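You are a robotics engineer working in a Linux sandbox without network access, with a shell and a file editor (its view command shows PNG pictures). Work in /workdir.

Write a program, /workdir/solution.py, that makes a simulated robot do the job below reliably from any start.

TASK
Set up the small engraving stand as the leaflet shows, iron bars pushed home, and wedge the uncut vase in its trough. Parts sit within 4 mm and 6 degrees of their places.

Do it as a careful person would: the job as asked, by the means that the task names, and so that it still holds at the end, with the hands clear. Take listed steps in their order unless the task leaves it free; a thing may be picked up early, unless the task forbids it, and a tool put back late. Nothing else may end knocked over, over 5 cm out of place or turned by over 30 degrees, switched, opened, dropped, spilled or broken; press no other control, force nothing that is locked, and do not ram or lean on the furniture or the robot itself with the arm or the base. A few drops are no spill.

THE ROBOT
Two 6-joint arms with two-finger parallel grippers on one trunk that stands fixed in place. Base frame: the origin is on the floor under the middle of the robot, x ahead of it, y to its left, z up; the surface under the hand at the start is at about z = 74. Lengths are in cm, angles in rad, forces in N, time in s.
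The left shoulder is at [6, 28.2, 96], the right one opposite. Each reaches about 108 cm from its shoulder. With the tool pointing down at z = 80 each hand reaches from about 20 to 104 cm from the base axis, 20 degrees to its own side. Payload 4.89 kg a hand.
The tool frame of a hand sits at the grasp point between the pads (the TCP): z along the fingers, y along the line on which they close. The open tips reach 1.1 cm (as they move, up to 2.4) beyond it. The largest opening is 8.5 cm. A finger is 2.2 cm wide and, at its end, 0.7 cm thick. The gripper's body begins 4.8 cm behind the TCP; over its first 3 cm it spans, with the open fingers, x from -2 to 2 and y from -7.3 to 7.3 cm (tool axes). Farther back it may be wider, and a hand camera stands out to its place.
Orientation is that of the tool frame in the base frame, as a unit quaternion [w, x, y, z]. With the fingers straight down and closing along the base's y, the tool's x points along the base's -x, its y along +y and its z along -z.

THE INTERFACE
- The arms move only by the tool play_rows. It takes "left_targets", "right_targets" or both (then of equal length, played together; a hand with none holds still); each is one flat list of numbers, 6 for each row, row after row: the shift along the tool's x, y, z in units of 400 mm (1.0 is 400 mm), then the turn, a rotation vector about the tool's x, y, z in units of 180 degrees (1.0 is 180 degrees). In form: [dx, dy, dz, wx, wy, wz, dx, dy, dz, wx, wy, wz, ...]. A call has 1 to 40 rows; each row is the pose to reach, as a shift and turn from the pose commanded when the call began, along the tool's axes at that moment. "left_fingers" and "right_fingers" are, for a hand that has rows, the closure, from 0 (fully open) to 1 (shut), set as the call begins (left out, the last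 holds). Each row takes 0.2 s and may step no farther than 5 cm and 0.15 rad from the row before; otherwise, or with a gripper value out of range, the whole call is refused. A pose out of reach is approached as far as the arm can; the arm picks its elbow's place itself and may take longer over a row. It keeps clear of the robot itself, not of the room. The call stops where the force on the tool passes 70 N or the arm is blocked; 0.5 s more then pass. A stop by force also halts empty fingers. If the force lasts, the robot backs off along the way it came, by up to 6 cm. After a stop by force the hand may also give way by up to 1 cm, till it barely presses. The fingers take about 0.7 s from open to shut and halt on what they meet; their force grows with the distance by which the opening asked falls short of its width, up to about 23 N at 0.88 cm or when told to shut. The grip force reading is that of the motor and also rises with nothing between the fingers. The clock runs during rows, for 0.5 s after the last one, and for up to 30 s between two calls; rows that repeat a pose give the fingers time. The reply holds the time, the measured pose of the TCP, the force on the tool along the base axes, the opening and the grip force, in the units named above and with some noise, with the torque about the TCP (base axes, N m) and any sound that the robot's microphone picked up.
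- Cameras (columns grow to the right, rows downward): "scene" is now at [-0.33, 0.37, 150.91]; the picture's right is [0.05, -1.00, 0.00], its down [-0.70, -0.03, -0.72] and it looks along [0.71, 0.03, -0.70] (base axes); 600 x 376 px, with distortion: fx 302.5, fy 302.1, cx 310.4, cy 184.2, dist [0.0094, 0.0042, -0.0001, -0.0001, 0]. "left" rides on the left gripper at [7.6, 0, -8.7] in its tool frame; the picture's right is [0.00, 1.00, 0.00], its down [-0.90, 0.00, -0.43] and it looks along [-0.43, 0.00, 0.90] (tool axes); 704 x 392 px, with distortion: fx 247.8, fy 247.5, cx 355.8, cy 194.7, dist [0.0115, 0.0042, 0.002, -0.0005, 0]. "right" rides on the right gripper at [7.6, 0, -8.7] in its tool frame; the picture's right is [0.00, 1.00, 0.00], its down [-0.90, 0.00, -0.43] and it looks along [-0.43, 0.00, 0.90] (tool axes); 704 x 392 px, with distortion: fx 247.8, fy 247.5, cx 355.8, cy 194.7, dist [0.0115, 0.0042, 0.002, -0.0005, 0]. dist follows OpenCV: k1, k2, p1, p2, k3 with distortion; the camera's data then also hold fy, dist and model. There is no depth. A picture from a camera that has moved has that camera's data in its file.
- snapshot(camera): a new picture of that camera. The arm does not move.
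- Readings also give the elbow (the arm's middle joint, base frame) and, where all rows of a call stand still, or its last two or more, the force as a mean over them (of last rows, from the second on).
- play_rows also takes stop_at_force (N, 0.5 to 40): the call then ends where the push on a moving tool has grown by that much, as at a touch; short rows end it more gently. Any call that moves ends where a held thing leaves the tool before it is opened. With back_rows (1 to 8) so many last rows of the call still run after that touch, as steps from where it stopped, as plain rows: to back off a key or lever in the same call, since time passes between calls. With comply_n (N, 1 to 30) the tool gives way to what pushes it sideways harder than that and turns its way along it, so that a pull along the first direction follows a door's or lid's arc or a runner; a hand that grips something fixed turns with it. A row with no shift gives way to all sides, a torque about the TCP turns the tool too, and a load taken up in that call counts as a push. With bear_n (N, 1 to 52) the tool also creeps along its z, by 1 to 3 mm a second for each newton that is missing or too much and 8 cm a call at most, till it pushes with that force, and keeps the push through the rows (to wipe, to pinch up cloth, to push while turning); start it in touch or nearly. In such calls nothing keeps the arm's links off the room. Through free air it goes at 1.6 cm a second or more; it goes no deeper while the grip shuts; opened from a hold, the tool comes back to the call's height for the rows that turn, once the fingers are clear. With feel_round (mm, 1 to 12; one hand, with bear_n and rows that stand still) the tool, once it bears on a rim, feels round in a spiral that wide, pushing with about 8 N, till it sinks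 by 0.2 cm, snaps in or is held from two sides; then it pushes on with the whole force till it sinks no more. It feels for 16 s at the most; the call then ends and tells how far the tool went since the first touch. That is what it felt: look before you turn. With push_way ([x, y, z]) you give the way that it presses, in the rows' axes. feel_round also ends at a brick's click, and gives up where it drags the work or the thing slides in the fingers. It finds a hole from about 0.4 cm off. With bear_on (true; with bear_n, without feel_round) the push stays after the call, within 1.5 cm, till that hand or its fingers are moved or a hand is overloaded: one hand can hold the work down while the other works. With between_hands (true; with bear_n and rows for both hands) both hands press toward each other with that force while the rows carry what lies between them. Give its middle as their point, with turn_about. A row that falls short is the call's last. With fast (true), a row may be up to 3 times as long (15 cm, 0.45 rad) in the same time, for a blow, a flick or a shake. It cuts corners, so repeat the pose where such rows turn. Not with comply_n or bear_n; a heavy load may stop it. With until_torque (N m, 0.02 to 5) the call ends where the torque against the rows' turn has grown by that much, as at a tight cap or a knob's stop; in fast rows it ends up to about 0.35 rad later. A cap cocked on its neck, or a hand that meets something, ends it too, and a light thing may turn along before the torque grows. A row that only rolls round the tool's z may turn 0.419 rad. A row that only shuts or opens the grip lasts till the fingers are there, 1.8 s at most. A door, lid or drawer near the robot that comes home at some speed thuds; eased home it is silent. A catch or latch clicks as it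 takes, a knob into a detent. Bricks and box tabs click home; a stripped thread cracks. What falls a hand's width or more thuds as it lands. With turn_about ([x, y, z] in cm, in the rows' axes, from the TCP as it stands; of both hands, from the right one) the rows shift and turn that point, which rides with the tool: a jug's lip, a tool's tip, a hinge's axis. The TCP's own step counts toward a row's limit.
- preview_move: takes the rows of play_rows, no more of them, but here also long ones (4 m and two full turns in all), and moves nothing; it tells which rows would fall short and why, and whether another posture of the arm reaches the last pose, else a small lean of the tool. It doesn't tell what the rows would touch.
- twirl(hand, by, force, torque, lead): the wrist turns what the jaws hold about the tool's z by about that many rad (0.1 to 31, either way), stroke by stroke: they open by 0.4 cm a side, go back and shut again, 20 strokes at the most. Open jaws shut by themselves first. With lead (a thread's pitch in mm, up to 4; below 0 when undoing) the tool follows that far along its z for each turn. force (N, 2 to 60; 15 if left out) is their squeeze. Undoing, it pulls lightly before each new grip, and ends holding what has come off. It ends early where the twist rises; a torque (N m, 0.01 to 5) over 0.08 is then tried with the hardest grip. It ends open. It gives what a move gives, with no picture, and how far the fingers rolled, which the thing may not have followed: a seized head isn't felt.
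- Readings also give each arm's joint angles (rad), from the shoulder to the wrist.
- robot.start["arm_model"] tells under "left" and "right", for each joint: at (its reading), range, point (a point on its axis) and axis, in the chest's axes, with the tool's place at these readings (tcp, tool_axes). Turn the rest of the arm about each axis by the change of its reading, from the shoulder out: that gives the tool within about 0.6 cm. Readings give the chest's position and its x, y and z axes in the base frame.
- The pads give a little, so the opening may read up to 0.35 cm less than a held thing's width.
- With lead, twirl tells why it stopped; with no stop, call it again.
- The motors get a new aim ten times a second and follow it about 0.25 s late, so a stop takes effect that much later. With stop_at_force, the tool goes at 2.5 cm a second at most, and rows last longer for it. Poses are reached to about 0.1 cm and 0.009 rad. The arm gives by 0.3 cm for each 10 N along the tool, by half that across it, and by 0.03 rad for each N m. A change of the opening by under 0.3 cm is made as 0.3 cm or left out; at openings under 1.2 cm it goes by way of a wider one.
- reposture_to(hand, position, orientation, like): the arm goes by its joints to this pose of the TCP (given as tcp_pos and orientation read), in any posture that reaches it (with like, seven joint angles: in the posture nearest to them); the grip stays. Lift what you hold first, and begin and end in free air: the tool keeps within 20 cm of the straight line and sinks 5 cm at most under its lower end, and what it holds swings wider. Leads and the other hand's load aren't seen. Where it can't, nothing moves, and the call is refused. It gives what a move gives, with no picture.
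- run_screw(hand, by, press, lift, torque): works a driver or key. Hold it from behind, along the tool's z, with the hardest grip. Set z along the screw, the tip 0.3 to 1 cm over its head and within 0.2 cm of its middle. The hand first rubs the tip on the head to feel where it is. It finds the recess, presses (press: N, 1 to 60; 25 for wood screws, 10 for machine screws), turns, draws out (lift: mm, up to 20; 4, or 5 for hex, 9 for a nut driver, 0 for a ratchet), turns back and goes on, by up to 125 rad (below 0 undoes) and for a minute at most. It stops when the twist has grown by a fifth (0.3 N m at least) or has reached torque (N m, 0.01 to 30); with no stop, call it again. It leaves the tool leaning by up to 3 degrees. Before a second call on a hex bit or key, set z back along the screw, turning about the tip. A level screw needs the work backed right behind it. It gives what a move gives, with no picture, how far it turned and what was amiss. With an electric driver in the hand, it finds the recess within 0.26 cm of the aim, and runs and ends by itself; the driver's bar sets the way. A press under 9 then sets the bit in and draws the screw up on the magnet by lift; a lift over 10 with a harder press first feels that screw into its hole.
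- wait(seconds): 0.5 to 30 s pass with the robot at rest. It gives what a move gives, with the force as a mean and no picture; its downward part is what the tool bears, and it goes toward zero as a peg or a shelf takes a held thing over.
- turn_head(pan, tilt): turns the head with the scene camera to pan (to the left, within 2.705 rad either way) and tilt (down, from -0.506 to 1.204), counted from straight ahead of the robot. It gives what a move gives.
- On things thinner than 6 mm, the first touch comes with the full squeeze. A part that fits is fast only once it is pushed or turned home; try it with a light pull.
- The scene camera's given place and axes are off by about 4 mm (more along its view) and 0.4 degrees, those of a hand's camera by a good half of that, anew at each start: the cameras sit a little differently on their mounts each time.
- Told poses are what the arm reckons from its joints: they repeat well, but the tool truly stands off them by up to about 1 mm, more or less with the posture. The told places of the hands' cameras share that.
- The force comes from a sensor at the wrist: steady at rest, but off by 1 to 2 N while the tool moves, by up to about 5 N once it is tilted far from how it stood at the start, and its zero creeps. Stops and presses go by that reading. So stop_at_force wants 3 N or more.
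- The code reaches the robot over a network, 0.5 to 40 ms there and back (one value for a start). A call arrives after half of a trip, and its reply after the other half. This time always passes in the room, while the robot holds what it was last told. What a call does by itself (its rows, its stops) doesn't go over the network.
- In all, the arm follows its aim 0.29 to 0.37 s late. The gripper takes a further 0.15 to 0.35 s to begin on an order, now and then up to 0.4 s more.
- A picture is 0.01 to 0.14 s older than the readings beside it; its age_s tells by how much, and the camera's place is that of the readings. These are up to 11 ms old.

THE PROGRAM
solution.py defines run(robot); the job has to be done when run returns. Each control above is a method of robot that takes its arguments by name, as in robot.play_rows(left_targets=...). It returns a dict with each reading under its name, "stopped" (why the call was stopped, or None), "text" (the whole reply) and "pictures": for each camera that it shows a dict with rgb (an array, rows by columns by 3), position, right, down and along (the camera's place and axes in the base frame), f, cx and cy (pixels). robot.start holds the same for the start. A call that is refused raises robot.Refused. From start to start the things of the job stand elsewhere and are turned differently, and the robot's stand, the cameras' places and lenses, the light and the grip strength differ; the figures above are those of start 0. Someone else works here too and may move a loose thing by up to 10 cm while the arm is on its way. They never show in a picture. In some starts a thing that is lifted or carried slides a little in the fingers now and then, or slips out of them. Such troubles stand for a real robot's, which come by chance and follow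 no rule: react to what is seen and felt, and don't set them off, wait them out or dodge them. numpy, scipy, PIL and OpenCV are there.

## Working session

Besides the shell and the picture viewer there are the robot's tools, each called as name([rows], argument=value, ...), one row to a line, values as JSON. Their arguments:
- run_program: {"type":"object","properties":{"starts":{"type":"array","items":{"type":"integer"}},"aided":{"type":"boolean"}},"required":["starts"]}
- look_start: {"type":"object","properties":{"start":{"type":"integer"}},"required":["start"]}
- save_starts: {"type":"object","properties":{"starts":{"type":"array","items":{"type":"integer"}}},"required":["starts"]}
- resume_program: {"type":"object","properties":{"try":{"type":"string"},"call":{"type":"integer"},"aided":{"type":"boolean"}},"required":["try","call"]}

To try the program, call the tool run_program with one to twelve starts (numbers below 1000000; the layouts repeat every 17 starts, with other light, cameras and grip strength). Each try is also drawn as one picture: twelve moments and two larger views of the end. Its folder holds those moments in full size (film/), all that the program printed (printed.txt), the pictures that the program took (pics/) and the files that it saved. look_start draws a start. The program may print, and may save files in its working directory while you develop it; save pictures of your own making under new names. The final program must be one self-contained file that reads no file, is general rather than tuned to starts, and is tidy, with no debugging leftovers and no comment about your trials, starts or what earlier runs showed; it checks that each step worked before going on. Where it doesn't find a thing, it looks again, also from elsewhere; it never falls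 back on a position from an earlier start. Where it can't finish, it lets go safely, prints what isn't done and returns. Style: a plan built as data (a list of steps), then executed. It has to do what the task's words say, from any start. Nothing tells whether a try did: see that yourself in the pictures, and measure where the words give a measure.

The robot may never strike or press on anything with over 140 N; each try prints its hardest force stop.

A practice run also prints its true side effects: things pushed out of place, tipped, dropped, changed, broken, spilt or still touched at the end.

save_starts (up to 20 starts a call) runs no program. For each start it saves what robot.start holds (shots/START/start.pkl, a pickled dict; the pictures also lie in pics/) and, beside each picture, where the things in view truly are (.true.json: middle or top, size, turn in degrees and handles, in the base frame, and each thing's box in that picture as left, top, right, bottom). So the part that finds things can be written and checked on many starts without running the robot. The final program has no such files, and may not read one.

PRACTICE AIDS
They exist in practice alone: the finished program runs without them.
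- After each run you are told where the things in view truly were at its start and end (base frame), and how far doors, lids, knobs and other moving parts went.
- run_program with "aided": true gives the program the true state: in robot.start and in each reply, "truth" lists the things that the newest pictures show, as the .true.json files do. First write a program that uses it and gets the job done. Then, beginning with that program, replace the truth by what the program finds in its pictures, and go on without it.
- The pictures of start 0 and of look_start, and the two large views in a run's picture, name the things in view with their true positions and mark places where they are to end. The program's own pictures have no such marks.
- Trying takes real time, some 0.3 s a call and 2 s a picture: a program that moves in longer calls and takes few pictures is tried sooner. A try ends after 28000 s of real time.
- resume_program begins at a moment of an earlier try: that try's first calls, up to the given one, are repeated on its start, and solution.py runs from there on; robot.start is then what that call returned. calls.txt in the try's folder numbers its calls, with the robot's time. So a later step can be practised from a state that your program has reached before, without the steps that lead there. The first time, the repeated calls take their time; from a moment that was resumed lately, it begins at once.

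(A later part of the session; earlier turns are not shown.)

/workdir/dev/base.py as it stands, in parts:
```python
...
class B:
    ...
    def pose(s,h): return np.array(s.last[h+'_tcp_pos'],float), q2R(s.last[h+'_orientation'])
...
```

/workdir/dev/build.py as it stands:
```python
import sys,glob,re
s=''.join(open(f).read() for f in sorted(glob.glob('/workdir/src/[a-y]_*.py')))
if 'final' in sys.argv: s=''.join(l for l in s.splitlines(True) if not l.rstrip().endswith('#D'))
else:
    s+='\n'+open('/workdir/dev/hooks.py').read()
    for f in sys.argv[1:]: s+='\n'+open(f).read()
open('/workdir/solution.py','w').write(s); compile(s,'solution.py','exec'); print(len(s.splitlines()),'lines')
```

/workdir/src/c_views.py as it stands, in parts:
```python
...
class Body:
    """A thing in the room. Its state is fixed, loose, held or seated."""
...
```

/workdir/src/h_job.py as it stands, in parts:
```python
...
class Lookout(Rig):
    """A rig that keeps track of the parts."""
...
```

```bash
cd /workdir && cat src/e_finding.py; cat dev/hooks.py; ls runs | tail -40
```

```text
# ---------------------------------------------------------------- finding things

STANDING = ("base", "leaflet")
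ANY_TURNS = make_pose(Rotation.random(500, random_state=0).as_matrix())
OCCLUDING = [MATERIAL[name] for name in ("walnut", "pine", "red")]


def upright(direction):
    """The smallest turn that points a direction straight down."""
    axis = np.cross(direction, -Z)
    return make_pose(spin(unit(axis) if axis @ axis > 1e-9 else X, np.arccos(np.clip(-direction[2], -1, 1))))


def gap_between(shape, a, b):
    """The largest distance between matching points of a shape in two poses, whichever twin suits best."""
    if isinstance(shape, Lathed):
        return np.linalg.norm(place(a, shape.ends) - place(b, shape.ends), axis=-1).max(-1)
    corners = shape.solid.corners.reshape(-1, 3)
    return np.min([np.linalg.norm(place(a, corners) - place(b @ twin, corners), axis=-1).max(-1)
                   for twin in shape.twins], 0)


class Votes:
    """For each cell of a region, how well all views agree that it holds a given material that is not yet explained."""

    def __init__(self, materials, views, backdrops, low, high, cell):
        self.low, self.cell = np.array(low, float), cell
        self.size = np.ceil(np.subtract(high, low) / cell).astype(int) + 1
        self.materials = sorted(set(materials))
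        sums = np.zeros((*self.size[::-1], len(self.materials)), np.float32)
        counts = np.zeros(self.size[::-1], np.float32)
        for view, (depth, material) in zip(views, backdrops):
            explained = np.where(depth < 999, view.suits(material), 0)[..., None]
            own = view.evidence[..., [MATERIAL[name] for name in self.materials]] / np.float32(255)
            in_front = view.evidence[..., OCCLUDING].max(2, keepdims=True) / np.float32(255)
            votes = np.log(0.04 + np.maximum(own * (1 - 0.6 * explained), 0.4 * in_front * (1 - explained)))
            image = np.dstack([votes, np.where(view.clear, np.minimum(depth, 200), 0)]).astype(np.float32)
            to_pixels = view.lens @ inverse(view.pose)[:3]
            for level in range(self.size[2]):
                plane = np.c_[to_pixels[:, :2] * cell, to_pixels @ np.r_[self.low + level * cell * Z, 1]]
                flat = cv2.warpPerspective(image, plane, tuple(self.size[:2].tolist()),
                                           flags=cv2.WARP_INVERSE_MAP | cv2.INTER_NEAREST)
                distance = (plane[2, 0] * np.arange(self.size[0]) + plane[2, 1] * np.arange(self.size[1])[:, None]
                            + plane[2, 2])
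                seen = (distance > 3) & (distance < flat[..., -1] + 0.3)
                sums[level] += flat[..., :-1] * seen[..., None]
                counts[level] += seen
        self.cells = np.moveaxis(np.exp((sums - 0.6) / (counts[..., None] + 0.3)), -1, 0).copy()
        self.cells[:, 0] = self.cells[:, :, [0, -1]] = self.cells[..., [0, -1]] = 0
        self.any = self.cells.max(0)

    def rate(self, shape, poses):
        """How well the shape fills the voted cells, and leaves those around it, in each of some poses."""
        def read(cells, points):
            where = (place(poses, points) - self.low) / self.cell
            return ndimage.map_coordinates(cells, np.moveaxis(where, -1, 0)[::-1], order=1)
        inside, materials, outside = shape.template
        filled = [read(cells, inside[materials == name]).mean(-1) * np.mean(materials == name) ** 0.5
                  for name, cells in zip(self.materials, self.cells) if name in materials]
        weight = sum(np.mean(materials == name) ** 0.5 for name in self.materials)
        sunk = np.maximum(TABLE - 0.1 - place(poses, shape.solid.corners.reshape(-1, 3))[..., 2].min(-1), 0)
        return sum(filled) / weight - 0.5 * read(self.any, outside).mean(-1) - 0.3 * sunk

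    def poses(self, shape, turns, count=40):
        """The best places for the shape in each of some orientations, with their ratings."""
        inside, materials, outside = shape.template
        anchor = inside[np.linalg.norm(inside - inside.mean(0), axis=1).argmin()]
        strides = np.array([1, self.size[0], self.size[0] * self.size[1]])
        starts = np.flatnonzero(self.any > 0.35)
        starts = starts[::1 + len(starts) // 20000]
        layers = np.array([self.materials.index(name) for name in materials]) * self.any.size
        found = []
        for rotation in turns:
            steps = np.round(place(rotation, np.r_[inside, outside] - anchor) / self.cell).astype(int) @ strides
            cells = starts[np.argsort(-self.any.take(starts + steps[:10, None], mode="clip").sum(0))[:400]]
            filled = cells + steps[:len(inside), None]
            filled = self.cells.take(filled + layers[:, None], mode="clip") * (filled > 0) * (filled < self.any.size)
            rating = filled.mean(0) - 0.5 * self.any.take(cells + steps[len(inside):, None], mode="clip").mean(0)
            best = cells[np.argsort(-rating)[:count]]
            where = np.c_[np.unravel_index(best, self.any.shape)[::-1]] * self.cell + self.low
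            found.append(moved(rotation, where - rotation[:3, :3] @ anchor))
        poses = np.concatenate(found)
        return poses, np.concatenate([self.rate(shape, poses[i:i + 2000]) for i in range(0, len(poses), 2000)])


def resting_turns(shape, yaws=None):
    step = min(12.0, 40 / shape.radius)
    yaws = np.arange(0, 360, step) if yaws is None else np.arange(*yaws, step)
    turns = []
    for rest in shape.rests:
        for rotation in turn(Z, yaws) @ upright(rest):
            if not turns or gap_between(shape, np.array(turns), rotation).min() > 0.25:
                turns.append(rotation)
    return np.array(turns)


def lowest(body):
    return body.corners[..., 2].min()


def settle(body, bodies):
    """Lays a body exactly on the table if it all but rests there or has nothing to lean on, and tells whether it did."""
    if isinstance(body.shape, Lathed):
        down = -body.pose[2, :2]
        body.pose = body.pose @ make_pose(spin(Z, np.arctan2(down[0], -down[1])))
        return False
    downs = place(body.pose @ body.shape.twins, body.shape.rests).reshape(-1, 3) - body.position
    down = downs[downs[:, 2].argmin()]
    alone = solid_of([b for b in bodies if b is not body]).distance(place(body.pose, body.shape.points)).min() > 0.4
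    resting = down[2] < -np.cos(np.radians(4)) and lowest(body) < TABLE + 0.25
    if not (alone or resting or body.kind in STANDING):
        return False
    body.pose = make_pose(upright(down)[:3, :3] @ body.pose[:3, :3], body.position)
    body.pose = moved(body.pose, (TABLE - lowest(body)) * Z)
    return True


def refine(body, views, bodies, loose=1.0):
    """Fits a roughly placed body to the views."""
    tilt = loose * min(6.0, 25 / body.shape.radius)
    if body.kind not in STANDING:
        snap(body, freedom(0.3 * loose, 0.3 * loose, tilt, tilt), views, bodies)
        adjust({body: freedom(0.5, 0.5, 5, 5)}, views, bodies, (1.5, 1.0))
    if settle(body, bodies):
        snap(body, freedom(0.3 * loose, 0, 0, tilt), views, bodies)
        adjust({body: freedom(0.5, 0, 0, 5)}, views, bodies, (1.5, 1.0))


def marks(body, views, bodies):
    """How many more points of a body's outline lie on edges than would by chance."""
    share, count = agreement(body, views, bodies)
    return (share - 0.2) * count


def pitting(body, views, bodies):
    """How much darker than their rims the body's pits look, beyond what grain would do, summed over the views."""
    others, total = solid_of([b for b in bodies if b is not body]), 0.0
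    for (point, normal, radius), view in itertools.product(body.shape.pits, views):
        rim = spin(normal, np.radians(np.arange(0, 360, 90))) @ X * (radius + 0.55)
        points = place(body.pose, point + np.r_[[0 * X], rim])
        rays = unit(view.eye - points)
        if (rays[0] @ body.pose[:3, :3] @ normal > 0.35 and view.shows(points).all()
                and not others.hides(points + 0.3 * rays, view.eye).any()):
            tones = np.log(view.colours(view.project(points)[0][None])[0].mean(1) + 0.05)
            total += np.clip(np.median(tones[1:]) - tones[0], 0, 0.7) - 0.2
    return total


def supported(poses, points, bodies, reach):
    """Whether, in each of some poses, any of some points are within reach of the table or of a body."""
    props, points = solid_of([body for body in bodies if body.kind != "leaflet"]), place(poses, points)
    return np.minimum(points[..., 2] - TABLE, props.distance(points, reach)).min(-1) < reach


def coverage(body, views, backdrops):
    """How well the body's pixels suit it, the area in cm2 by which it explains more than the backdrop, and its area."""
    support = gain = area = 0.0
    for view, (known_depth, known_material) in zip(views, backdrops):
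        depth, material = view.render([body])
        front = (depth < known_depth) & view.clear
        new, old = view.suits(material, front), view.suits(known_material, front)
        patch = (depth[front] / view.lens[0, 0]) ** 2
        support, area = support + new @ patch, area + patch.sum()
        gain += np.log((new + 0.1) / (old + 0.1)) @ patch / np.log(11)
    return support / max(area, 1e-6), gain, area


def flipped(body, views, bodies, margin):
    """The body's pose turned over, if its finer marks speak for that by some margin."""
    if not body.shape.flips or body.state == "seated":
        return None
    others = [b for b in bodies if b is not body]
    backdrops = [view.render(others) for view in views]
    rivals = [Body(body.kind, body.pose @ flip) for flip in [np.eye(4), *body.shape.flips]]
    scores = [marks(rival, views, others) + 3 * coverage(rival, views, backdrops)[1] + 12 * pitting(rival, views, others)
              for rival in rivals]
    scores[0] += margin * (4 + 0.03 * agreement(body, views, others)[1])
    return rivals[np.argmax(scores)].pose if np.argmax(scores) else None


def convincing(support, edges):
    return support > 0.5 and edges > 0.2 and support + edges > 0.85


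def search(kind, count, views, known, low, high, cell=0.4, turns=None):
    """Finds up to count more bodies of a kind between two corners of space; a doubtful find gives way to a better one."""
    shape, found, gains, plain = SHAPES[kind], [], {}, 0
    backdrops = [view.render(known) for view in views]
    votes = Votes(shape.materials, views, backdrops, low, high, cell)
    poses, ratings = votes.poses(shape, resting_turns(shape) if turns is None else turns)
    poses = poses[np.argsort(-ratings)]
    poses = poses[supported(poses, shape.template[0][:30], known, 2.5)]
    for _ in range(count + 3):
        taken = solid_of(known + found)
        if len(poses):
            poses = poses[(taken.distance(place(poses, shape.template[0][:30]), 0.1) < 0).mean(1) < 0.15]
        if plain == count or not len(poses):
            break
        near = np.linalg.norm(poses[:, :3, 3] - poses[0, :3, 3], axis=1) < 0.5 * shape.radius
        rivals, poses, trials = poses[near], poses[~near], []
        while len(rivals) and len(trials) < 6:
            body = Body(kind, rivals[0])
            rivals = rivals[gap_between(shape, rivals, body.pose) > 1.0 + 0.15 * shape.radius]
            basis = freedom(cell, cell, 50 / shape.radius, 30 / shape.radius)
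            step, _ = climb(lambda steps: votes.rate(shape, nudged(body.pose, steps @ basis))
                                 - 0.004 * (steps ** 2).sum(1), 6, 4, 100)
            body.pose = nudged(body.pose, basis @ step)
            if all(gap_between(shape, body.pose, other.pose) > 0.7 for *_, other in trials):
                refine(body, views, known + found, cell / 0.4)
                support, gain, area = coverage(body, views, backdrops)
                edges, _ = agreement(body, views, known + found)
                trials.append((gain, area, support, edges, body))
            else:
                trials.append(trials[-1])
        area = max(1e-6, max(t[1] for t in trials))
        gain, own_area, support, edges, body = max(trials, key=lambda t: t[0] / area + t[3])
        VLOG(kind, [np.round([t[0] / area, *t[2:4]], 2).tolist() for t in dict.fromkeys(trials)], body.position)  #D
        if gain > 0 and convincing(support, edges) and supported(body.pose, shape.points, known + found, 0.9):
            other_way = flipped(body, views, known + found, 0)
            if other_way is not None:
                body.pose = other_way
                refine(body, views, known + found, 0.5)
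            found.append(body)
            gains[body], plain = gain, plain + (gain > 0.2 * own_area and support + edges > 1.05)
            backdrops = [view.render(known + found) for view in views]
    return sorted(found, key=gains.get, reverse=True)[:count]
import pickle as _pk, time as _time, os as _os
np.set_printoptions(suppress=True, precision=2, linewidth=200)
_S={'rig':None,'n':0,'t0':_time.time(),'truth':[], 'log':None}
_SHORT={'stand leg':'leg','cross bearer':'bearer','trough plank':'plank','iron bar':'bar','cleat':'cleat','uncut vase':'vase','wedge':'wedge'}
def LOG(*a):
    if _S['log'] is None: _S['log']=open('log.txt','w')
    r=getattr(_S['rig'],'reply',None) or {}
    print('[%d %.0f|%.0f]'%(_S['n'],r.get('time',0),_time.process_time()),*a,file=_S['log'],flush=True)
def VLOG(*a): LOG('      v',*a)
def HOOK(rig):
    _S['rig']=rig; look=rig.look
    def l(c):
        v=look(c); _S['n']+=1
        for t in rig.truth or []:
            k=_SHORT.get(t['name']); c=np.array(t['centre'],float)
            if k: _S['truth']=[u for u in _S['truth'] if u[0]!=k or (u[2]>_S['n']-16 and np.linalg.norm(u[1]-c)>1e-6)]+[(k,c,_S['n'])]
        return v
    rig.look=l
def ERR(b):
    c=[t for t in _S['truth'] if t[0]==b.kind]
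    if not c: return ''
    t=min(c,key=lambda t:np.linalg.norm(t[1]-b.position)+0.05*(_S['n']-t[2]))
    return 'err'+str(np.round(b.position-t[1],2))
def DESCRIBE(m):
    t=m.part.pose@m.twin@m.grip; g=m.goal@m.grip; a=lambda t:round(float(np.degrees(np.arccos(-t[2,2].clip(-1,1)))))
    return '%s cost %.1f from %s tilt %d -> %d w %.1f open %.1f at %s'%(m.hand.name,m.cost,m.part.position.round(1),a(t),a(g),m.width,m.opening,(m.grip@shift(z=tip_reach(m.width)))[:3,3].round(1))
def DUMP(tag,rig,views):
    D=dict(tag=tag,bodies=[(b.kind,b.pose,b.state) for b in rig.bodies],truth=rig.truth,hands=[(h.name,h.pose,h.gap,h.grip,h.load and rig.bodies.index(h.load)) for h in rig.hands],
      views=[dict(name=v.camera.name,mount=v.camera.mount,white=v.camera.white,told=v.told,lens=v.lens,png=cv2.imencode('.png',v.rgb)[1],framed=np.packbits(v.framed),hulls=[h.astype(np.float32) for h in v.robot_hulls]) for v in views])
    _pk.dump(D,open('d%03d_%s.pkl'%(_S['n'],tag),'wb'))
def TRACE(e):
    import traceback
    return '' if isinstance(e,Trouble) else ''.join(traceback.format_exception(e))
024_start72
024_start73
024_start74
024_start75
024_start76
024_start77
024_start78
024_start79
024_start80
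024_start81
024_start82
024_start83
025_start84
025_start85
025_start86
025_start87
025_start88
025_start89
025_start90
025_start91
025_start92
025_start93
025_start94
025_start95
026_start100
026_start101
026_start102
026_start103
026_start104
026_start105
026_start106
026_start107
026_start96
026_start97
026_start98
026_start99
027_start102
028_start106
029_start102
030_start106
```

```bash
cd /workdir && cat runs/026_start102/printed.txt | head -30; sed -n '595,612p' runs/026_start102/calls.txt | cut -c1-200; head -60 runs/029_start102/log.txt | cut -c1-260
```

```text
Trouble: the wedge is not where it was
Trouble: the leg slipped out of the fingers
Trouble: the leg slipped out of the fingers
Not done: wedge
595 1776.5 s snapshot
596 1779.1 s play_rows
597 1779.1 s snapshot
598 1781.9 s play_rows
599 1782.0 s snapshot
600 1786.0 s play_rows
601 1786.0 s snapshot
602 1793.0 s play_rows
603 1793.0 s snapshot
604 1795.6 s play_rows
605 1795.7 s snapshot
606 1801.2 s play_rows
607 1837.6 s play_rows
608 1841.3 s play_rows
609 1842.4 s play_rows
610 1844.5 s play_rows
611 1846.6 s play_rows
612 1849.2 s play_rows
[1 0|1]       v base [[0.79, 0.84, 0.51], [0.77, 0.84, 0.42], [0.79, 0.84, 0.51], [0.63, 0.75, 0.19], [0.75, 0.83, 0.34], [0.5, 0.69, 0.24]] [77.09  5.03 74.  ]
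[16 1867|4]       v base [[0.73, 0.76, 0.28], [0.73, 0.76, 0.28], [0.73, 0.76, 0.28], [0.62, 0.7, 0.09], [0.56, 0.66, 0.08], [0.63, 0.7, 0.1]] [76.51  4.9  74.  ]
[16 1867|5]       v leaflet [[0.23, 0.77, 0.36], [0.23, 0.78, 0.11], [0.24, 0.78, 0.15], [0.21, 0.77, 0.11], [0.23, 0.77, 0.36], [0.24, 0.78, 0.1]] [109.38   4.31  74.  ]
[16 1867|7]       v plank [[-0.12, 0.48, 0.06], [-0.23, 0.38, 0.05], [-0.25, 0.36, 0.05], [-0.02, 0.5, 0.09], [-0.02, 0.49, 0.07], [-0.02, 0.46, 0.08]] [77.32  0.22 89.6 ]
[16 1867|9]       v plank [[-0.25, 0.36, 0.04], [-0.23, 0.32, 0.04], [-0.01, 0.47, 0.09], [-0.02, 0.46, 0.08], [-0.01, 0.49, 0.08], [-0.01, 0.49, 0.07]] [79.46 -3.67 89.6 ]
[16 1867|10]       v plank [[0.01, 0.48, 0.08], [-0.01, 0.49, 0.07], [-0.01, 0.45, 0.06], [-0.04, 0.46, 0.08], [-0.01, 0.44, 0.07], [-0.01, 0.45, 0.07]] [75.97 -4.92 89.6 ]
[16 1867|11]       v plank [[-0.03, 0.46, 0.07], [-0.02, 0.47, 0.08], [-0.01, 0.46, 0.08], [0.01, 0.46, 0.08]] [76.19 17.27 89.6 ]
[16 1867|13]       v vase [[0.06, 0.39, 0.02], [0.15, 0.44, 0.02], [0.18, 0.46, 0.02], [-0.07, 0.34, 0.01], [-0.02, 0.36, 0.02], [-0.02, 0.36, 0.02]] [109.33 -54.3   85.94]
[16 1867|13]       v vase [[-0.06, 0.33, 0.02]] [100.82 -54.24  85.71]
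[16 1867|13]       v vase [[0.2, 0.42, 0.03]] [ 54.02 -54.82  82.76]
[16 1867|14]       v vase [[-0.34, 0.33, 0.06]] [107.55  23.53  82.12]
[16 1867|16]       v wedge [[0.68, 0.71, 0.35], [0.68, 0.72, 0.4], [0.74, 0.72, 0.5], [0.73, 0.71, 0.45], [0.58, 0.64, 0.23], [0.61, 0.65, 0.24]] [94.07 -8.79 75.4 ]
[16 1867|18]       v bearer [[0.18, 0.66, 0.09], [0.21, 0.65, 0.09], [0.18, 0.61, 0.09], [0.21, 0.68, 0.1], [0.14, 0.57, 0.09], [0.17, 0.6, 0.09]] [76.71 -6.49 81.36]
[16 1867|19]       v bearer [[0.16, 0.67, 0.1], [0.16, 0.61, 0.09], [0.15, 0.58, 0.09], [0.16, 0.59, 0.09], [0.18, 0.67, 0.09], [0.18, 0.64, 0.09]] [76.37 16.96 81.13]
[16 1867|20]       v bearer [[0.23, 0.67, 0.11], [0.23, 0.68, 0.15], [0.26, 0.69, 0.12], [0.19, 0.65, 0.1], [0.22, 0.68, 0.1], [0.14, 0.59, 0.09]] [80.6  -4.94 82.44]
[16 1867|21]       v bearer [[0.1, 0.74, 0.09], [0.1, 0.74, 0.08], [0.11, 0.72, 0.1], [0.09, 0.74, 0.09], [0.1, 0.73, 0.09]] [76.86 -3.21 79.72]
[16 1867|21]       v bearer [[0.24, 0.69, 0.11]] [81.32 -3.37 82.93]
[16 1867|23]       v leg [[0.32, 0.67, 0.11], [0.32, 0.66, 0.11], [0.28, 0.67, 0.13], [0.22, 0.71, 0.12], [0.23, 0.7, 0.13]] [81.22 -3.77 82.54]
[16 1867|23]       v leg [[0.33, 0.69, 0.11], [0.28, 0.69, 0.08], [0.17, 0.67, 0.1], [0.32, 0.71, 0.11]] [76.54 -7.77 82.21]
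[16 1867|24]       v leg [[0.14, 0.6, 0.08], [0.18, 0.69, 0.1]] [76.1  17.19 79.6 ]
[16 1867|26]       v cleat [[0.01, 0.63, 0.11], [0.02, 0.61, 0.09], [0.17, 0.7, 0.13]] [77.87 -7.32 77.3 ]
[16 1867|26]       v cleat [[0.14, 0.65, 0.08]] [76.91 -7.75 77.3 ]
[16 1867|26]       v cleat [[0.08, 0.72, 0.11]] [81.07 -5.44 76.4 ]
[16 1867|27]       v bar [[0.0, 0.8, 0.28], [-0.0, 0.81, 0.29], [0.0, 0.8, 0.28]] [54.02 48.75 74.16]
[16 1867|27]       v bar [[0.0, 0.81, 0.29]] [54.02 49.93 74.16]
[16 1867|27]       v bar [[-0.0, 0.79, 0.26], [0.0, 0.8, 0.28], [-0.0, 0.76, 0.26]] [54.03 41.18 74.15]
[16 1867|28]       v bar [[-0.21, 0.39, 0.14], [-0.34, 0.34, 0.12], [-0.05, 0.45, 0.19], [-0.11, 0.46, 0.21], [-0.22, 0.3, 0.04], [-0.26, 0.34, 0.04]] [106.21  21.64  74.75]
[16 1867|29]       v bar [[-0.05, 0.5, 0.1], [-0.04, 0.51, 0.13], [-0.21, 0.43, 0.18], [-0.05, 0.47, 0.07], [-0.21, 0.42, 0.18], [-0.25, 0.39, 0.05]] [107.84  21.01  74.78]
[16 1867|31]       v plank [[-0.14, 0.49, 0.07], [-0.02, 0.5, 0.09], [-0.02, 0.49, 0.07], [-0.03, 0.49, 0.06], [-0.01, 0.49, 0.07], [-0.02, 0.47, 0.07]] [77.34  0.27 89.6 ]
[16 1867|32]       v plank [[-0.0, 0.48, 0.07], [0.01, 0.49, 0.09], [-0.02, 0.47, 0.08], [-0.05, 0.46, 0.07], [-0.02, 0.44, 0.07], [-0.02, 0.45, 0.08]] [75.01 -4.78 89.6 ]
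[16 1867|33]       v plank [[-0.01, 0.46, 0.08], [-0.02, 0.47, 0.08], [0.0, 0.46, 0.08], [-0.02, 0.42, 0.07], [-0.04, 0.44, 0.06]] [75.95 16.87 89.6 ]
[16 1867|36]       v vase [[0.01, 0.37, 0.01], [0.08, 0.42, 0.02], [-0.05, 0.34, 0.01], [-0.03, 0.34, 0.01], [0.01, 0.38, 0.01], [0.07, 0.42, 0.03]] [109.64 -54.12  84.74]
[16 1867|36]       v vase [[0.4, 0.5, 0.06]] [ 53.34 -54.85  83.29]
[16 1867|36]       v vase [[-0.02, 0.36, 0.02]] [110.01 -55.33  82.44]
[16 1867|36]       v vase [[-0.34, 0.33, 0.06]] [107.54  23.53  82.13]
[16 1867|39]       v bearer [[0.19, 0.67, 0.09], [0.22, 0.68, 0.09], [0.18, 0.6, 0.09], [0.21, 0.68, 0.1], [0.12, 0.57, 0.11], [0.21, 0.65, 0.09]] [76.71 -6.49 81.35]
[16 1867|40]       v bearer [[0.23, 0.68, 0.12], [0.19, 0.65, 0.1], [0.23, 0.7, 0.14], [0.24, 0.67, 0.13], [0.21, 0.68, 0.12], [0.21, 0.68, 0.1]] [81.09 -4.82 82.83]
[16 1867|40]       v bearer [[0.17, 0.68, 0.09], [0.17, 0.62, 0.09], [0.16, 0.57, 0.09], [0.16, 0.63, 0.09], [0.17, 0.6, 0.09], [0.15, 0.64, 0.09]] [76.04 18.41 81.35]
[16 1867|41]       v bearer [[0.1, 0.74, 0.09], [0.1, 0.74, 0.08], [0.11, 0.72, 0.1], [0.09, 0.74, 0.09], [0.1, 0.73, 0.1]] [76.82 -3.14 79.79]
[16 1867|43]       v leg [[0.3, 0.67, 0.11], [0.3, 0.67, 0.11], [0.23, 0.7, 0.13], [0.3, 0.66, 0.11], [0.25, 0.7, 0.11], [0.23, 0.69, 0.12]] [81.06 -4.53 81.76]
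[16 1867|44]       v leg [[0.32, 0.7, 0.11], [0.18, 0.68, 0.1], [0.27, 0.68, 0.09], [0.16, 0.62, 0.09], [0.17, 0.68, 0.1]] [76.54 -7.7  82.03]
[16 1867|44]       v leg [[0.16, 0.62, 0.08], [0.16, 0.61, 0.08]] [75.84 18.24 79.6 ]
[16 1867|46]       v cleat [[0.2, 0.71, 0.13]] [81.82 -4.86 77.3 ]
[16 1867|46]       v cleat [[-0.01, 0.66, 0.1], [0.0, 0.71, 0.12], [0.02, 0.61, 0.09]] [78.35 -6.41 76.4 ]
[16 1867|46]       v cleat [[0.15, 0.71, 0.11]] [77.03 -7.13 77.3 ]
[16 1867|47]       v bar [[0.0, 0.8, 0.29], [0.0, 0.8, 0.28], [-0.0, 0.81, 0.29]] [54.02 44.79 74.16]
[16 1867|47]       v bar [[-0.0, 0.79, 0.26], [-0.0, 0.76, 0.26]] [54.03 38.94 74.15]
[16 1867|48]       v bar [[-0.32, 0.35, 0.13], [-0.31, 0.36, 0.12], [-0.06, 0.45, 0.18], [-0.22, 0.38, 0.05], [-0.14, 0.42, 0.04], [-0.12, 0.46, 0.21]] [106.17  21.65  74.77]
[16 1867|49]       v bar [[-0.05, 0.5, 0.1], [-0.04, 0.51, 0.11], [-0.18, 0.44, 0.19], [-0.06, 0.48, 0.1], [-0.22, 0.42, 0.17], [-0.05, 0.47, 0.08]] [107.36  21.52  75.12]
[16 1867|49]       v bar [[0.0, 0.81, 0.29], [-0.0, 0.81, 0.3]] [54.02 52.75 74.17]
[16 1867|52]       v plank [[-0.1, 0.5, 0.06], [-0.15, 0.49, 0.08], [-0.11, 0.5, 0.09], [-0.17, 0.48, 0.06], [-0.1, 0.5, 0.07], [-0.1, 0.5, 0.07]] [77.35  7.56 76.8 ]
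[16 1867|53]       v plank [[-0.05, 0.48, 0.06], [-0.07, 0.47, 0.06], [-0.19, 0.43, 0.06], [-0.18, 0.46, 0.06], [-0.04, 0.54, 0.08], [-0.07, 0.49, 0.07]] [75.84 -0.8  82.54]
[16 1867|55]       v plank [[-0.12, 0.44, 0.06], [-0.15, 0.42, 0.07], [-0.35, 0.31, 0.03], [-0.34, 0.32, 0.03], [-0.14, 0.4, 0.05], [-0.19, 0.36, 0.05]] [77.17 14.77 83.29]
[16 1867|56]       v plank [[-0.09, 0.42, 0.06], [-0.37, 0.34, 0.04], [-0.07, 0.45, 0.07], [-0.11, 0.4, 0.05], [-0.1, 0.4, 0.05], [-0.34, 0.3, 0.04]] [74.52 -7.39 86.41]
[16 1867|59]       v vase [[0.31, 0.56, 0.07], [0.31, 0.59, 0.09], [0.28, 0.55, 0.04], [0.33, 0.48, 0.03], [0.15, 0.51, 0.09], [0.37, 0.61, 0.06]] [103.23 -54.81  83.43]
[16 1867|60]       v vase [[0.44, 0.53, 0.04], [0.36, 0.5, 0.04], [0.28, 0.47, 0.04], [0.45, 0.53, 0.04], [0.1, 0.39, 0.03], [0.19, 0.4, 0.03]] [ 79.55 -54.42  84.34]
[16 1867|61]       v vase [[0.43, 0.57, 0.03], [0.41, 0.56, 0.03], [0.2, 0.43, 0.02], [0.18, 0.42, 0.02], [0.11, 0.41, 0.02], [0.07, 0.37, 0.03]] [ 99.36 -54.29  83.72]
[16 1867|62]       v vase [[0.32, 0.6, 0.08], [0.4, 0.63, 0.12], [0.57, 0.59, 0.09], [0.31, 0.62, 0.12], [0.45, 0.59, 0.09], [0.13, 0.48, 0.16]] [110.29 -50.22  85.26]
[16 1867|65]       v bearer [[0.01, 0.6, 0.09], [0.18, 0.65, 0.09], [-0.02, 0.72, 0.1], [0.26, 0.7, 0.1], [0.0, 0.78, 0.11], [0.02, 0.62, 0.1]] [77.42 -5.98 82.7 ]
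[16 1867|66]       v bearer [[0.19, 0.68, 0.1], [0.17, 0.68, 0.09], [0.14, 0.64, 0.09], [0.22, 0.68, 0.1], [0.22, 0.71, 0.12], [0.22, 0.71, 0.11]] [81.37 -0.76 81.36]
```

```bash
cd /workdir && cat > dev/x_res2.py <<'EOF'
# resume helper: the first SEATED steps count as seated (the memory that a whole run would have)
SEATED=11
_lr=Lookout.learn_room
def _learn(self,views):
    _lr(self,views)
    for s in self.plan[:SEATED]:
        s.begun=True; s.pushes=1
        s.part=Body(s.kind,self.base.pose@s.seat,'seated'); self.bodies.append(s.part)
Lookout.learn_room=_learn
_run=run
def run(robot):
    robot.start['pictures']={c:robot.snapshot(camera=c)['pictures'][c] for c in('left','right','scene')}
    _run(robot)
EOF
python dev/build.py dev/x_res2.py
```

```text
2150 lines
```

resume_program(try="026_start102", call=606, aided=true)

```text
start 102: the program ran to its end; ended at 2264 s after 192 calls; force stops 0; side effects: none; picture: runs/031_start102/film.png
truly, at the start (base frame, cm): stand leg middle [91.7, 11.6, 79.6], turned -1.0 degrees; stand leg middle [63.7, 12.0, 79.6], turned 122.0 degrees; stand leg middle [83.0, 19.3, 79.6], turned 101.0 degrees; stand leg middle [76.2, 23.0, 79.6], turned 86.0 degrees; cross bearer middle [63.5, 20.3, 76.7], turned -63.0 degrees; cross bearer middle [64.2, -10.6, 76.7], turned 56.0 degrees; trough plank middle [72.5, -26.1, 76.1], turned -4.0 degrees; iron bar middle [65.1, 41.5, 74.7], turned -72.0 degrees; iron bar middle [67.9, 31.4, 76.0], turned -90.0 degrees; cleat middle [90.7, 3.4, 77.3], turned 145.0 degrees; uncut vase middle [72.5, -34.5, 77.9], turned -90.0 degrees; wedge middle [91.0, -6.8, 75.4], turned 15.0 degrees
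truly, at the end (base frame, cm): stand leg middle [81.0, -3.5, 80.8], turned 0.0 degrees; stand leg middle [81.0, 13.5, 80.8], turned 91.0 degrees; stand leg middle [72.0, 13.5, 80.8], turned -180.0 degrees; stand leg middle [72.0, -3.5, 80.8], turned 90.0 degrees; cross bearer middle [76.5, 13.5, 87.5], turned -89.0 degrees; cross bearer middle [76.5, -3.5, 87.5], turned 90.0 degrees; trough plank middle [76.5, 4.9, 89.3], turned 90.0 degrees; iron bar middle [74.5, -3.6, 88.8], turned -90.0 degrees; iron bar middle [74.5, 13.4, 88.8], turned -89.0 degrees; cleat middle [76.5, 18.5, 92.9], turned 90.0 degrees; uncut vase middle [76.5, 5.1, 93.6], turned 180.0 degrees; wedge middle [76.5, -8.3, 94.0], turned -90.0 degrees
Trouble: the wedge slipped out of the fingers
The stand is set up and the vase is wedged in its trough.
```

```bash
cd /workdir && grep -v '       v ' runs/031_start102/log.txt | grep -v 'shown\|in place' | cut -c1-240 | head -60
```

```text
[16 1867|12] survey 15 base [76.55  5.06 73.99] [('wedge', 'err[0.08 0.02 0.  ]')]
[16 1908|45]    press wedge True [ 0.05  0.09 -0.05] [-0. -7.  0.] -0.9079256526390512 [-3.    1.7  -1.2  -0.13 -0.52 -0.17]
[16 1909|45]    bearing [-3.7   1.5   1.6  -0.13 -0.49 -0.19]
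[16 1915|45]    drawn [ 0.02 -6.92 -0.09] [-2.4   3.8   1.7  -0.12 -0.4  -0.14]
[31 1985|54] survey 15 base [76.54  5.06 73.98] [('wedge', 'err[0.06 0.06 0.  ]')]
[31 1985|68] wedge by table wedge right cost 8.9 from [ 94.1 -15.6  75.4] tilt 10 -> 10 w 2.8 open 4.8 at [-0.7  0.   1.1]
[32 2012|68]    hover wedge moved 0.02
[32 2021|69]    gripped gap 2.80 of 2.80 [ 0.   -0.05  0.02] [-1.8   1.3  -2.7  -0.24 -0.35 -0.03] False
[32 2033|69]    watch True [-17.01  14.36  17.87]
[34 2033|69]    sight 1 [ 0.1  -0.09 -0.01] [ 0.4 -0.2 -0. ] []
[34 2040|69]    opened [-1.    0.8  -1.7  -0.12 -0.15  0.  ]
[36 2057|70] wedge left cost 5.7 from [ 63.7 -20.9  75.4] tilt 40 -> 50 w 2.8 open 4.8 at [-0.4  0.   3.4]
[37 2063|70]    hover wedge moved 0.12
[37 2071|70]    gripped gap 2.80 of 2.80 [ 0.04 -0.01 -0.  ] [ 0.9  -2.4   0.    0.29  0.11  0.03] False
[37 2073|70] stopped left stopped in row 7 (left hand): the held thing left the tool; the commanded pose is now the measured one [ 61.31 -16.57  88.9 ] [ 1.1  -2.6  -1.3   0.21  0.1   0.01]
[37 2073|70] DROP wedge [-12.79 -25.89  13.43] gap 0.0 2.8 stopped in row 7 (left hand): the held thing left the tool; the commanded pose is now the measured one
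[37 2073|70] TROUBLE Dropped('the wedge slipped out of the fingers') 
[52 2143|79] survey 15 base [76.56  5.07 73.98] [('wedge', 'err[0.08 0.02 0.  ]')]
[52 2143|79] wedge left cost 5.7 from [ 64.1 -21.5  75.4] tilt 40 -> 50 w 2.8 open 4.8 at [-0.4  0.   3.4]
[53 2155|79]    hover wedge moved 0.13
[53 2164|79]    gripped gap 2.80 of 2.80 [-0.01 -0.03  0.  ] [ 0.6  -2.2  -0.4   0.25  0.08  0.06] False
[53 2172|80]    carried [ 0.9  -2.9  -0.9   0.27  0.12 -0.07]
[53 2176|80]    watch True [-17.8   -6.89   9.54]
[55 2176|80]    sight 1 [-0.    0.06 -0.1 ] [-0.4  0.2  0.2] ['err[ 0.    0.13 -0.03]']
[55 2185|80]    insert wedge (0, 0) left [-0.05 -0.04 -0.03] [ 0.2  -2.4  -0.1   0.17  0.11  0.  ]
[57 2185|80]    holds 0.73 21.8
[57 2187|80]    opened [ 0.2  -2.1  -0.5   0.17  0.07  0.  ]
[74 2264|86] survey 15 base [76.55  5.07 73.98] []
```

View /workdir/runs/031_start102/film.png

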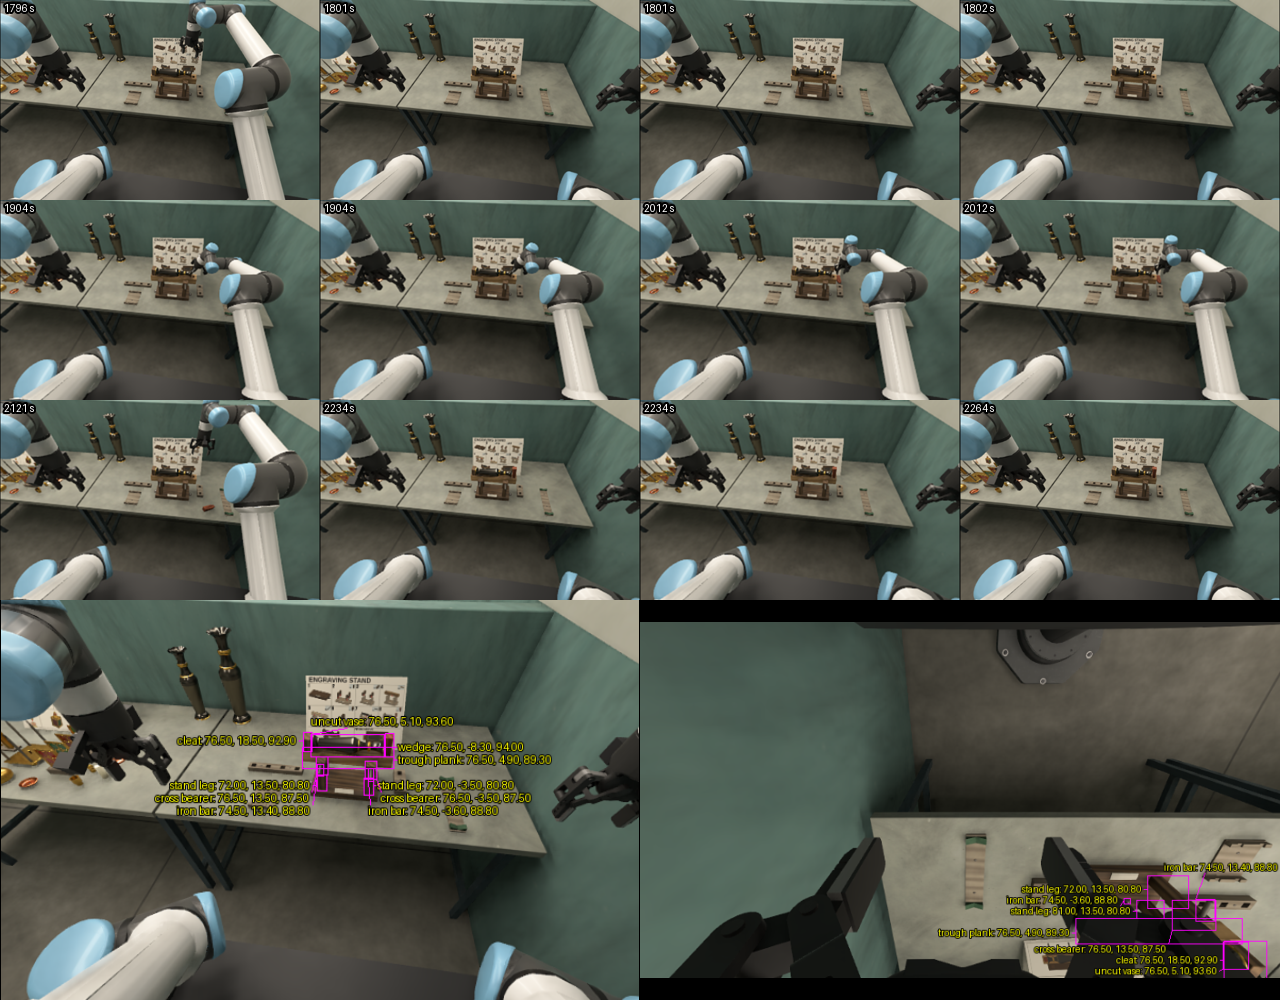

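```bash
cd /workdir && python dev/build.py && ls /tmp/found*.pkl 2>/dev/null | head -3; (OMP_NUM_THREADS=1 timeout 560 python dev/fake.py -q 0 1 2 3 4 > /tmp/fake_a.txt 2>&1 & OMP_NUM_THREADS=1 timeout 560 python dev/fake.py -q 9 10 11 12 13 > /tmp/fake_b.txt 2>&1; wait); tail -n 12 /tmp/fake_a.txt /tmp/fake_b.txt | cut -c1-220
```

```text
2136 lines
/tmp/found0.pkl
/tmp/found1.pkl
/tmp/found10.pkl
==> /tmp/fake_a.txt <==
0: leg by table wedge L10.7(40>40) leg L0.9(0>0) leg L1.1(10>10) leg L1.0(10>10) leg L1.3(10>10) bea L2.0(0>0) bea R2.0(0>0) pla R2.2(10>10) bar L3.2(0>0) bar L6.1(9>10n) cle L2.7(10>10) vas R2.4(9>7) wed L5.3(40>50)   c
1: leg by table wedge R7.7(0>0) NOWATCH leg R0.9(0>0) leg L1.5(0>0) leg L0.9(0>0) leg L1.5(0>0) bea R2.0(0>0) bea R2.1(0>0) pla R2.5(10>10n) bar L3.2(0>0) bar R4.8(1>0) cle R2.4(30>30) vas R1.8(0>2) wed R5.2(40>50)   cpu
2: leg by table wedge R7.6(0>0) NOWATCH leg L0.9(0>0) leg L0.9(0>0) leg L0.9(0>0) leg L1.0(0>0) bea L2.1(0>0) bea R2.3(0>0) pla R1.7(0>0) bar L4.8(1>0) bar L5.1(1>0) cle L1.6(10>10) vas R1.9(1>2) wed R5.2(40>50)   cpu 46
3: leg by table wedge R8.0(0>0) NOWATCH leg L1.0(0>0) leg R1.1(10>10) leg L1.0(0>0) leg L2.0(10>10) bea R2.0(0>0) bea R2.0(0>0) pla R1.7(10>10) bar L4.8(16>0) bar L6.2(1>0) cle R3.6(40>40) vas R1.8(0>2) wed R5.2(40>50)  
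4: leg by table bar L13.4(2>1) leg L0.9(0>0) leg L0.9(0>0) leg L0.9(0>0) leg L1.0(0>0) bea L2.0(0>0) bea R2.3(10>10) pla R1.4(0>0) bar L4.7(1>0) bar L4.9(1>0) cle R1.9(0>0) vas R1.9(0>2) wed R5.2(40>50)   cpu 43

==> /tmp/fake_b.txt <==
9: leg by table cleat L5.6(30>30) leg by table wedge R8.0(0>0) NOWATCH leg L0.9(0>0) leg L1.7(20>20) leg L1.1(10>10) leg L3.5(36>40) bea L2.0(0>0) bea R2.0(0>0) pla R1.9(0>0) bar R5.0(1>0) bar L6.2(1>0n) cle L1.1(0>0) va
10: leg by table wedge L8.6(10>10) NOWATCH leg L0.9(0>0) leg L1.0(0>0) leg L0.9(0>0) leg L1.0(0>0) bea L2.1(0>0) bea L2.1(0>0) pla R3.4(10>10n) bar L5.0(1>0) bar L5.6(1>0n) cle L1.4(0>0) vas R1.9(1>2) wed L5.3(40>50)   c
11: leg by table bar R10.9(1>1) NOWATCH leg L3.1(38>40) leg R1.1(0>0) leg L1.0(0>0) leg L1.2(0>0) bea L2.0(0>0) bea L2.3(0>0) pla R1.6(0>0) bar R4.7(1>0) bar L5.1(2>0) cle R1.4(0>0) vas R1.8(1>2) wed R5.9(40>50n)   cpu 3
12: leg by table bar L10.4(1>1) NOWATCH leg by table wedge L13.4(30>30) NOWATCH leg L0.9(0>0) leg R1.2(10>10) leg L0.9(0>0) leg L1.8(20>20) bea L2.3(10>10) bea R2.0(0>0) pla R1.6(0>0) bar L4.7(1>0) bar L5.0(3>0) cle L1.1
13: leg L1.0(0>0) leg L0.9(0>0) leg L1.0(0>0) leg L0.9(0>0) bea L2.1(0>0) bea R2.0(0>0) pla R1.4(10>10) bar L4.9(2>0) bar L5.2(2>0) cle L1.7(10>10) vas R1.9(1>2) wed L10.2(50>40)   cpu 189
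```

```bash
cd /workdir && python dev/build.py && tail -n 5 solution.py && grep -c "SEATED" solution.py; ls runs | tail -3
```

```text
2136 lines
      views=[dict(name=v.camera.name,mount=v.camera.mount,white=v.camera.white,told=v.told,lens=v.lens,png=cv2.imencode('.png',v.rgb)[1],framed=np.packbits(v.framed),hulls=[h.astype(np.float32) for h in v.robot_hulls]) for v in views])
    _pk.dump(D,open('d%03d_%s.pkl'%(_S['n'],tag),'wb'))
def TRACE(e):
    import traceback
    return '' if isinstance(e,Trouble) else ''.join(traceback.format_exception(e))
0
029_start102
030_start106
031_start102
```

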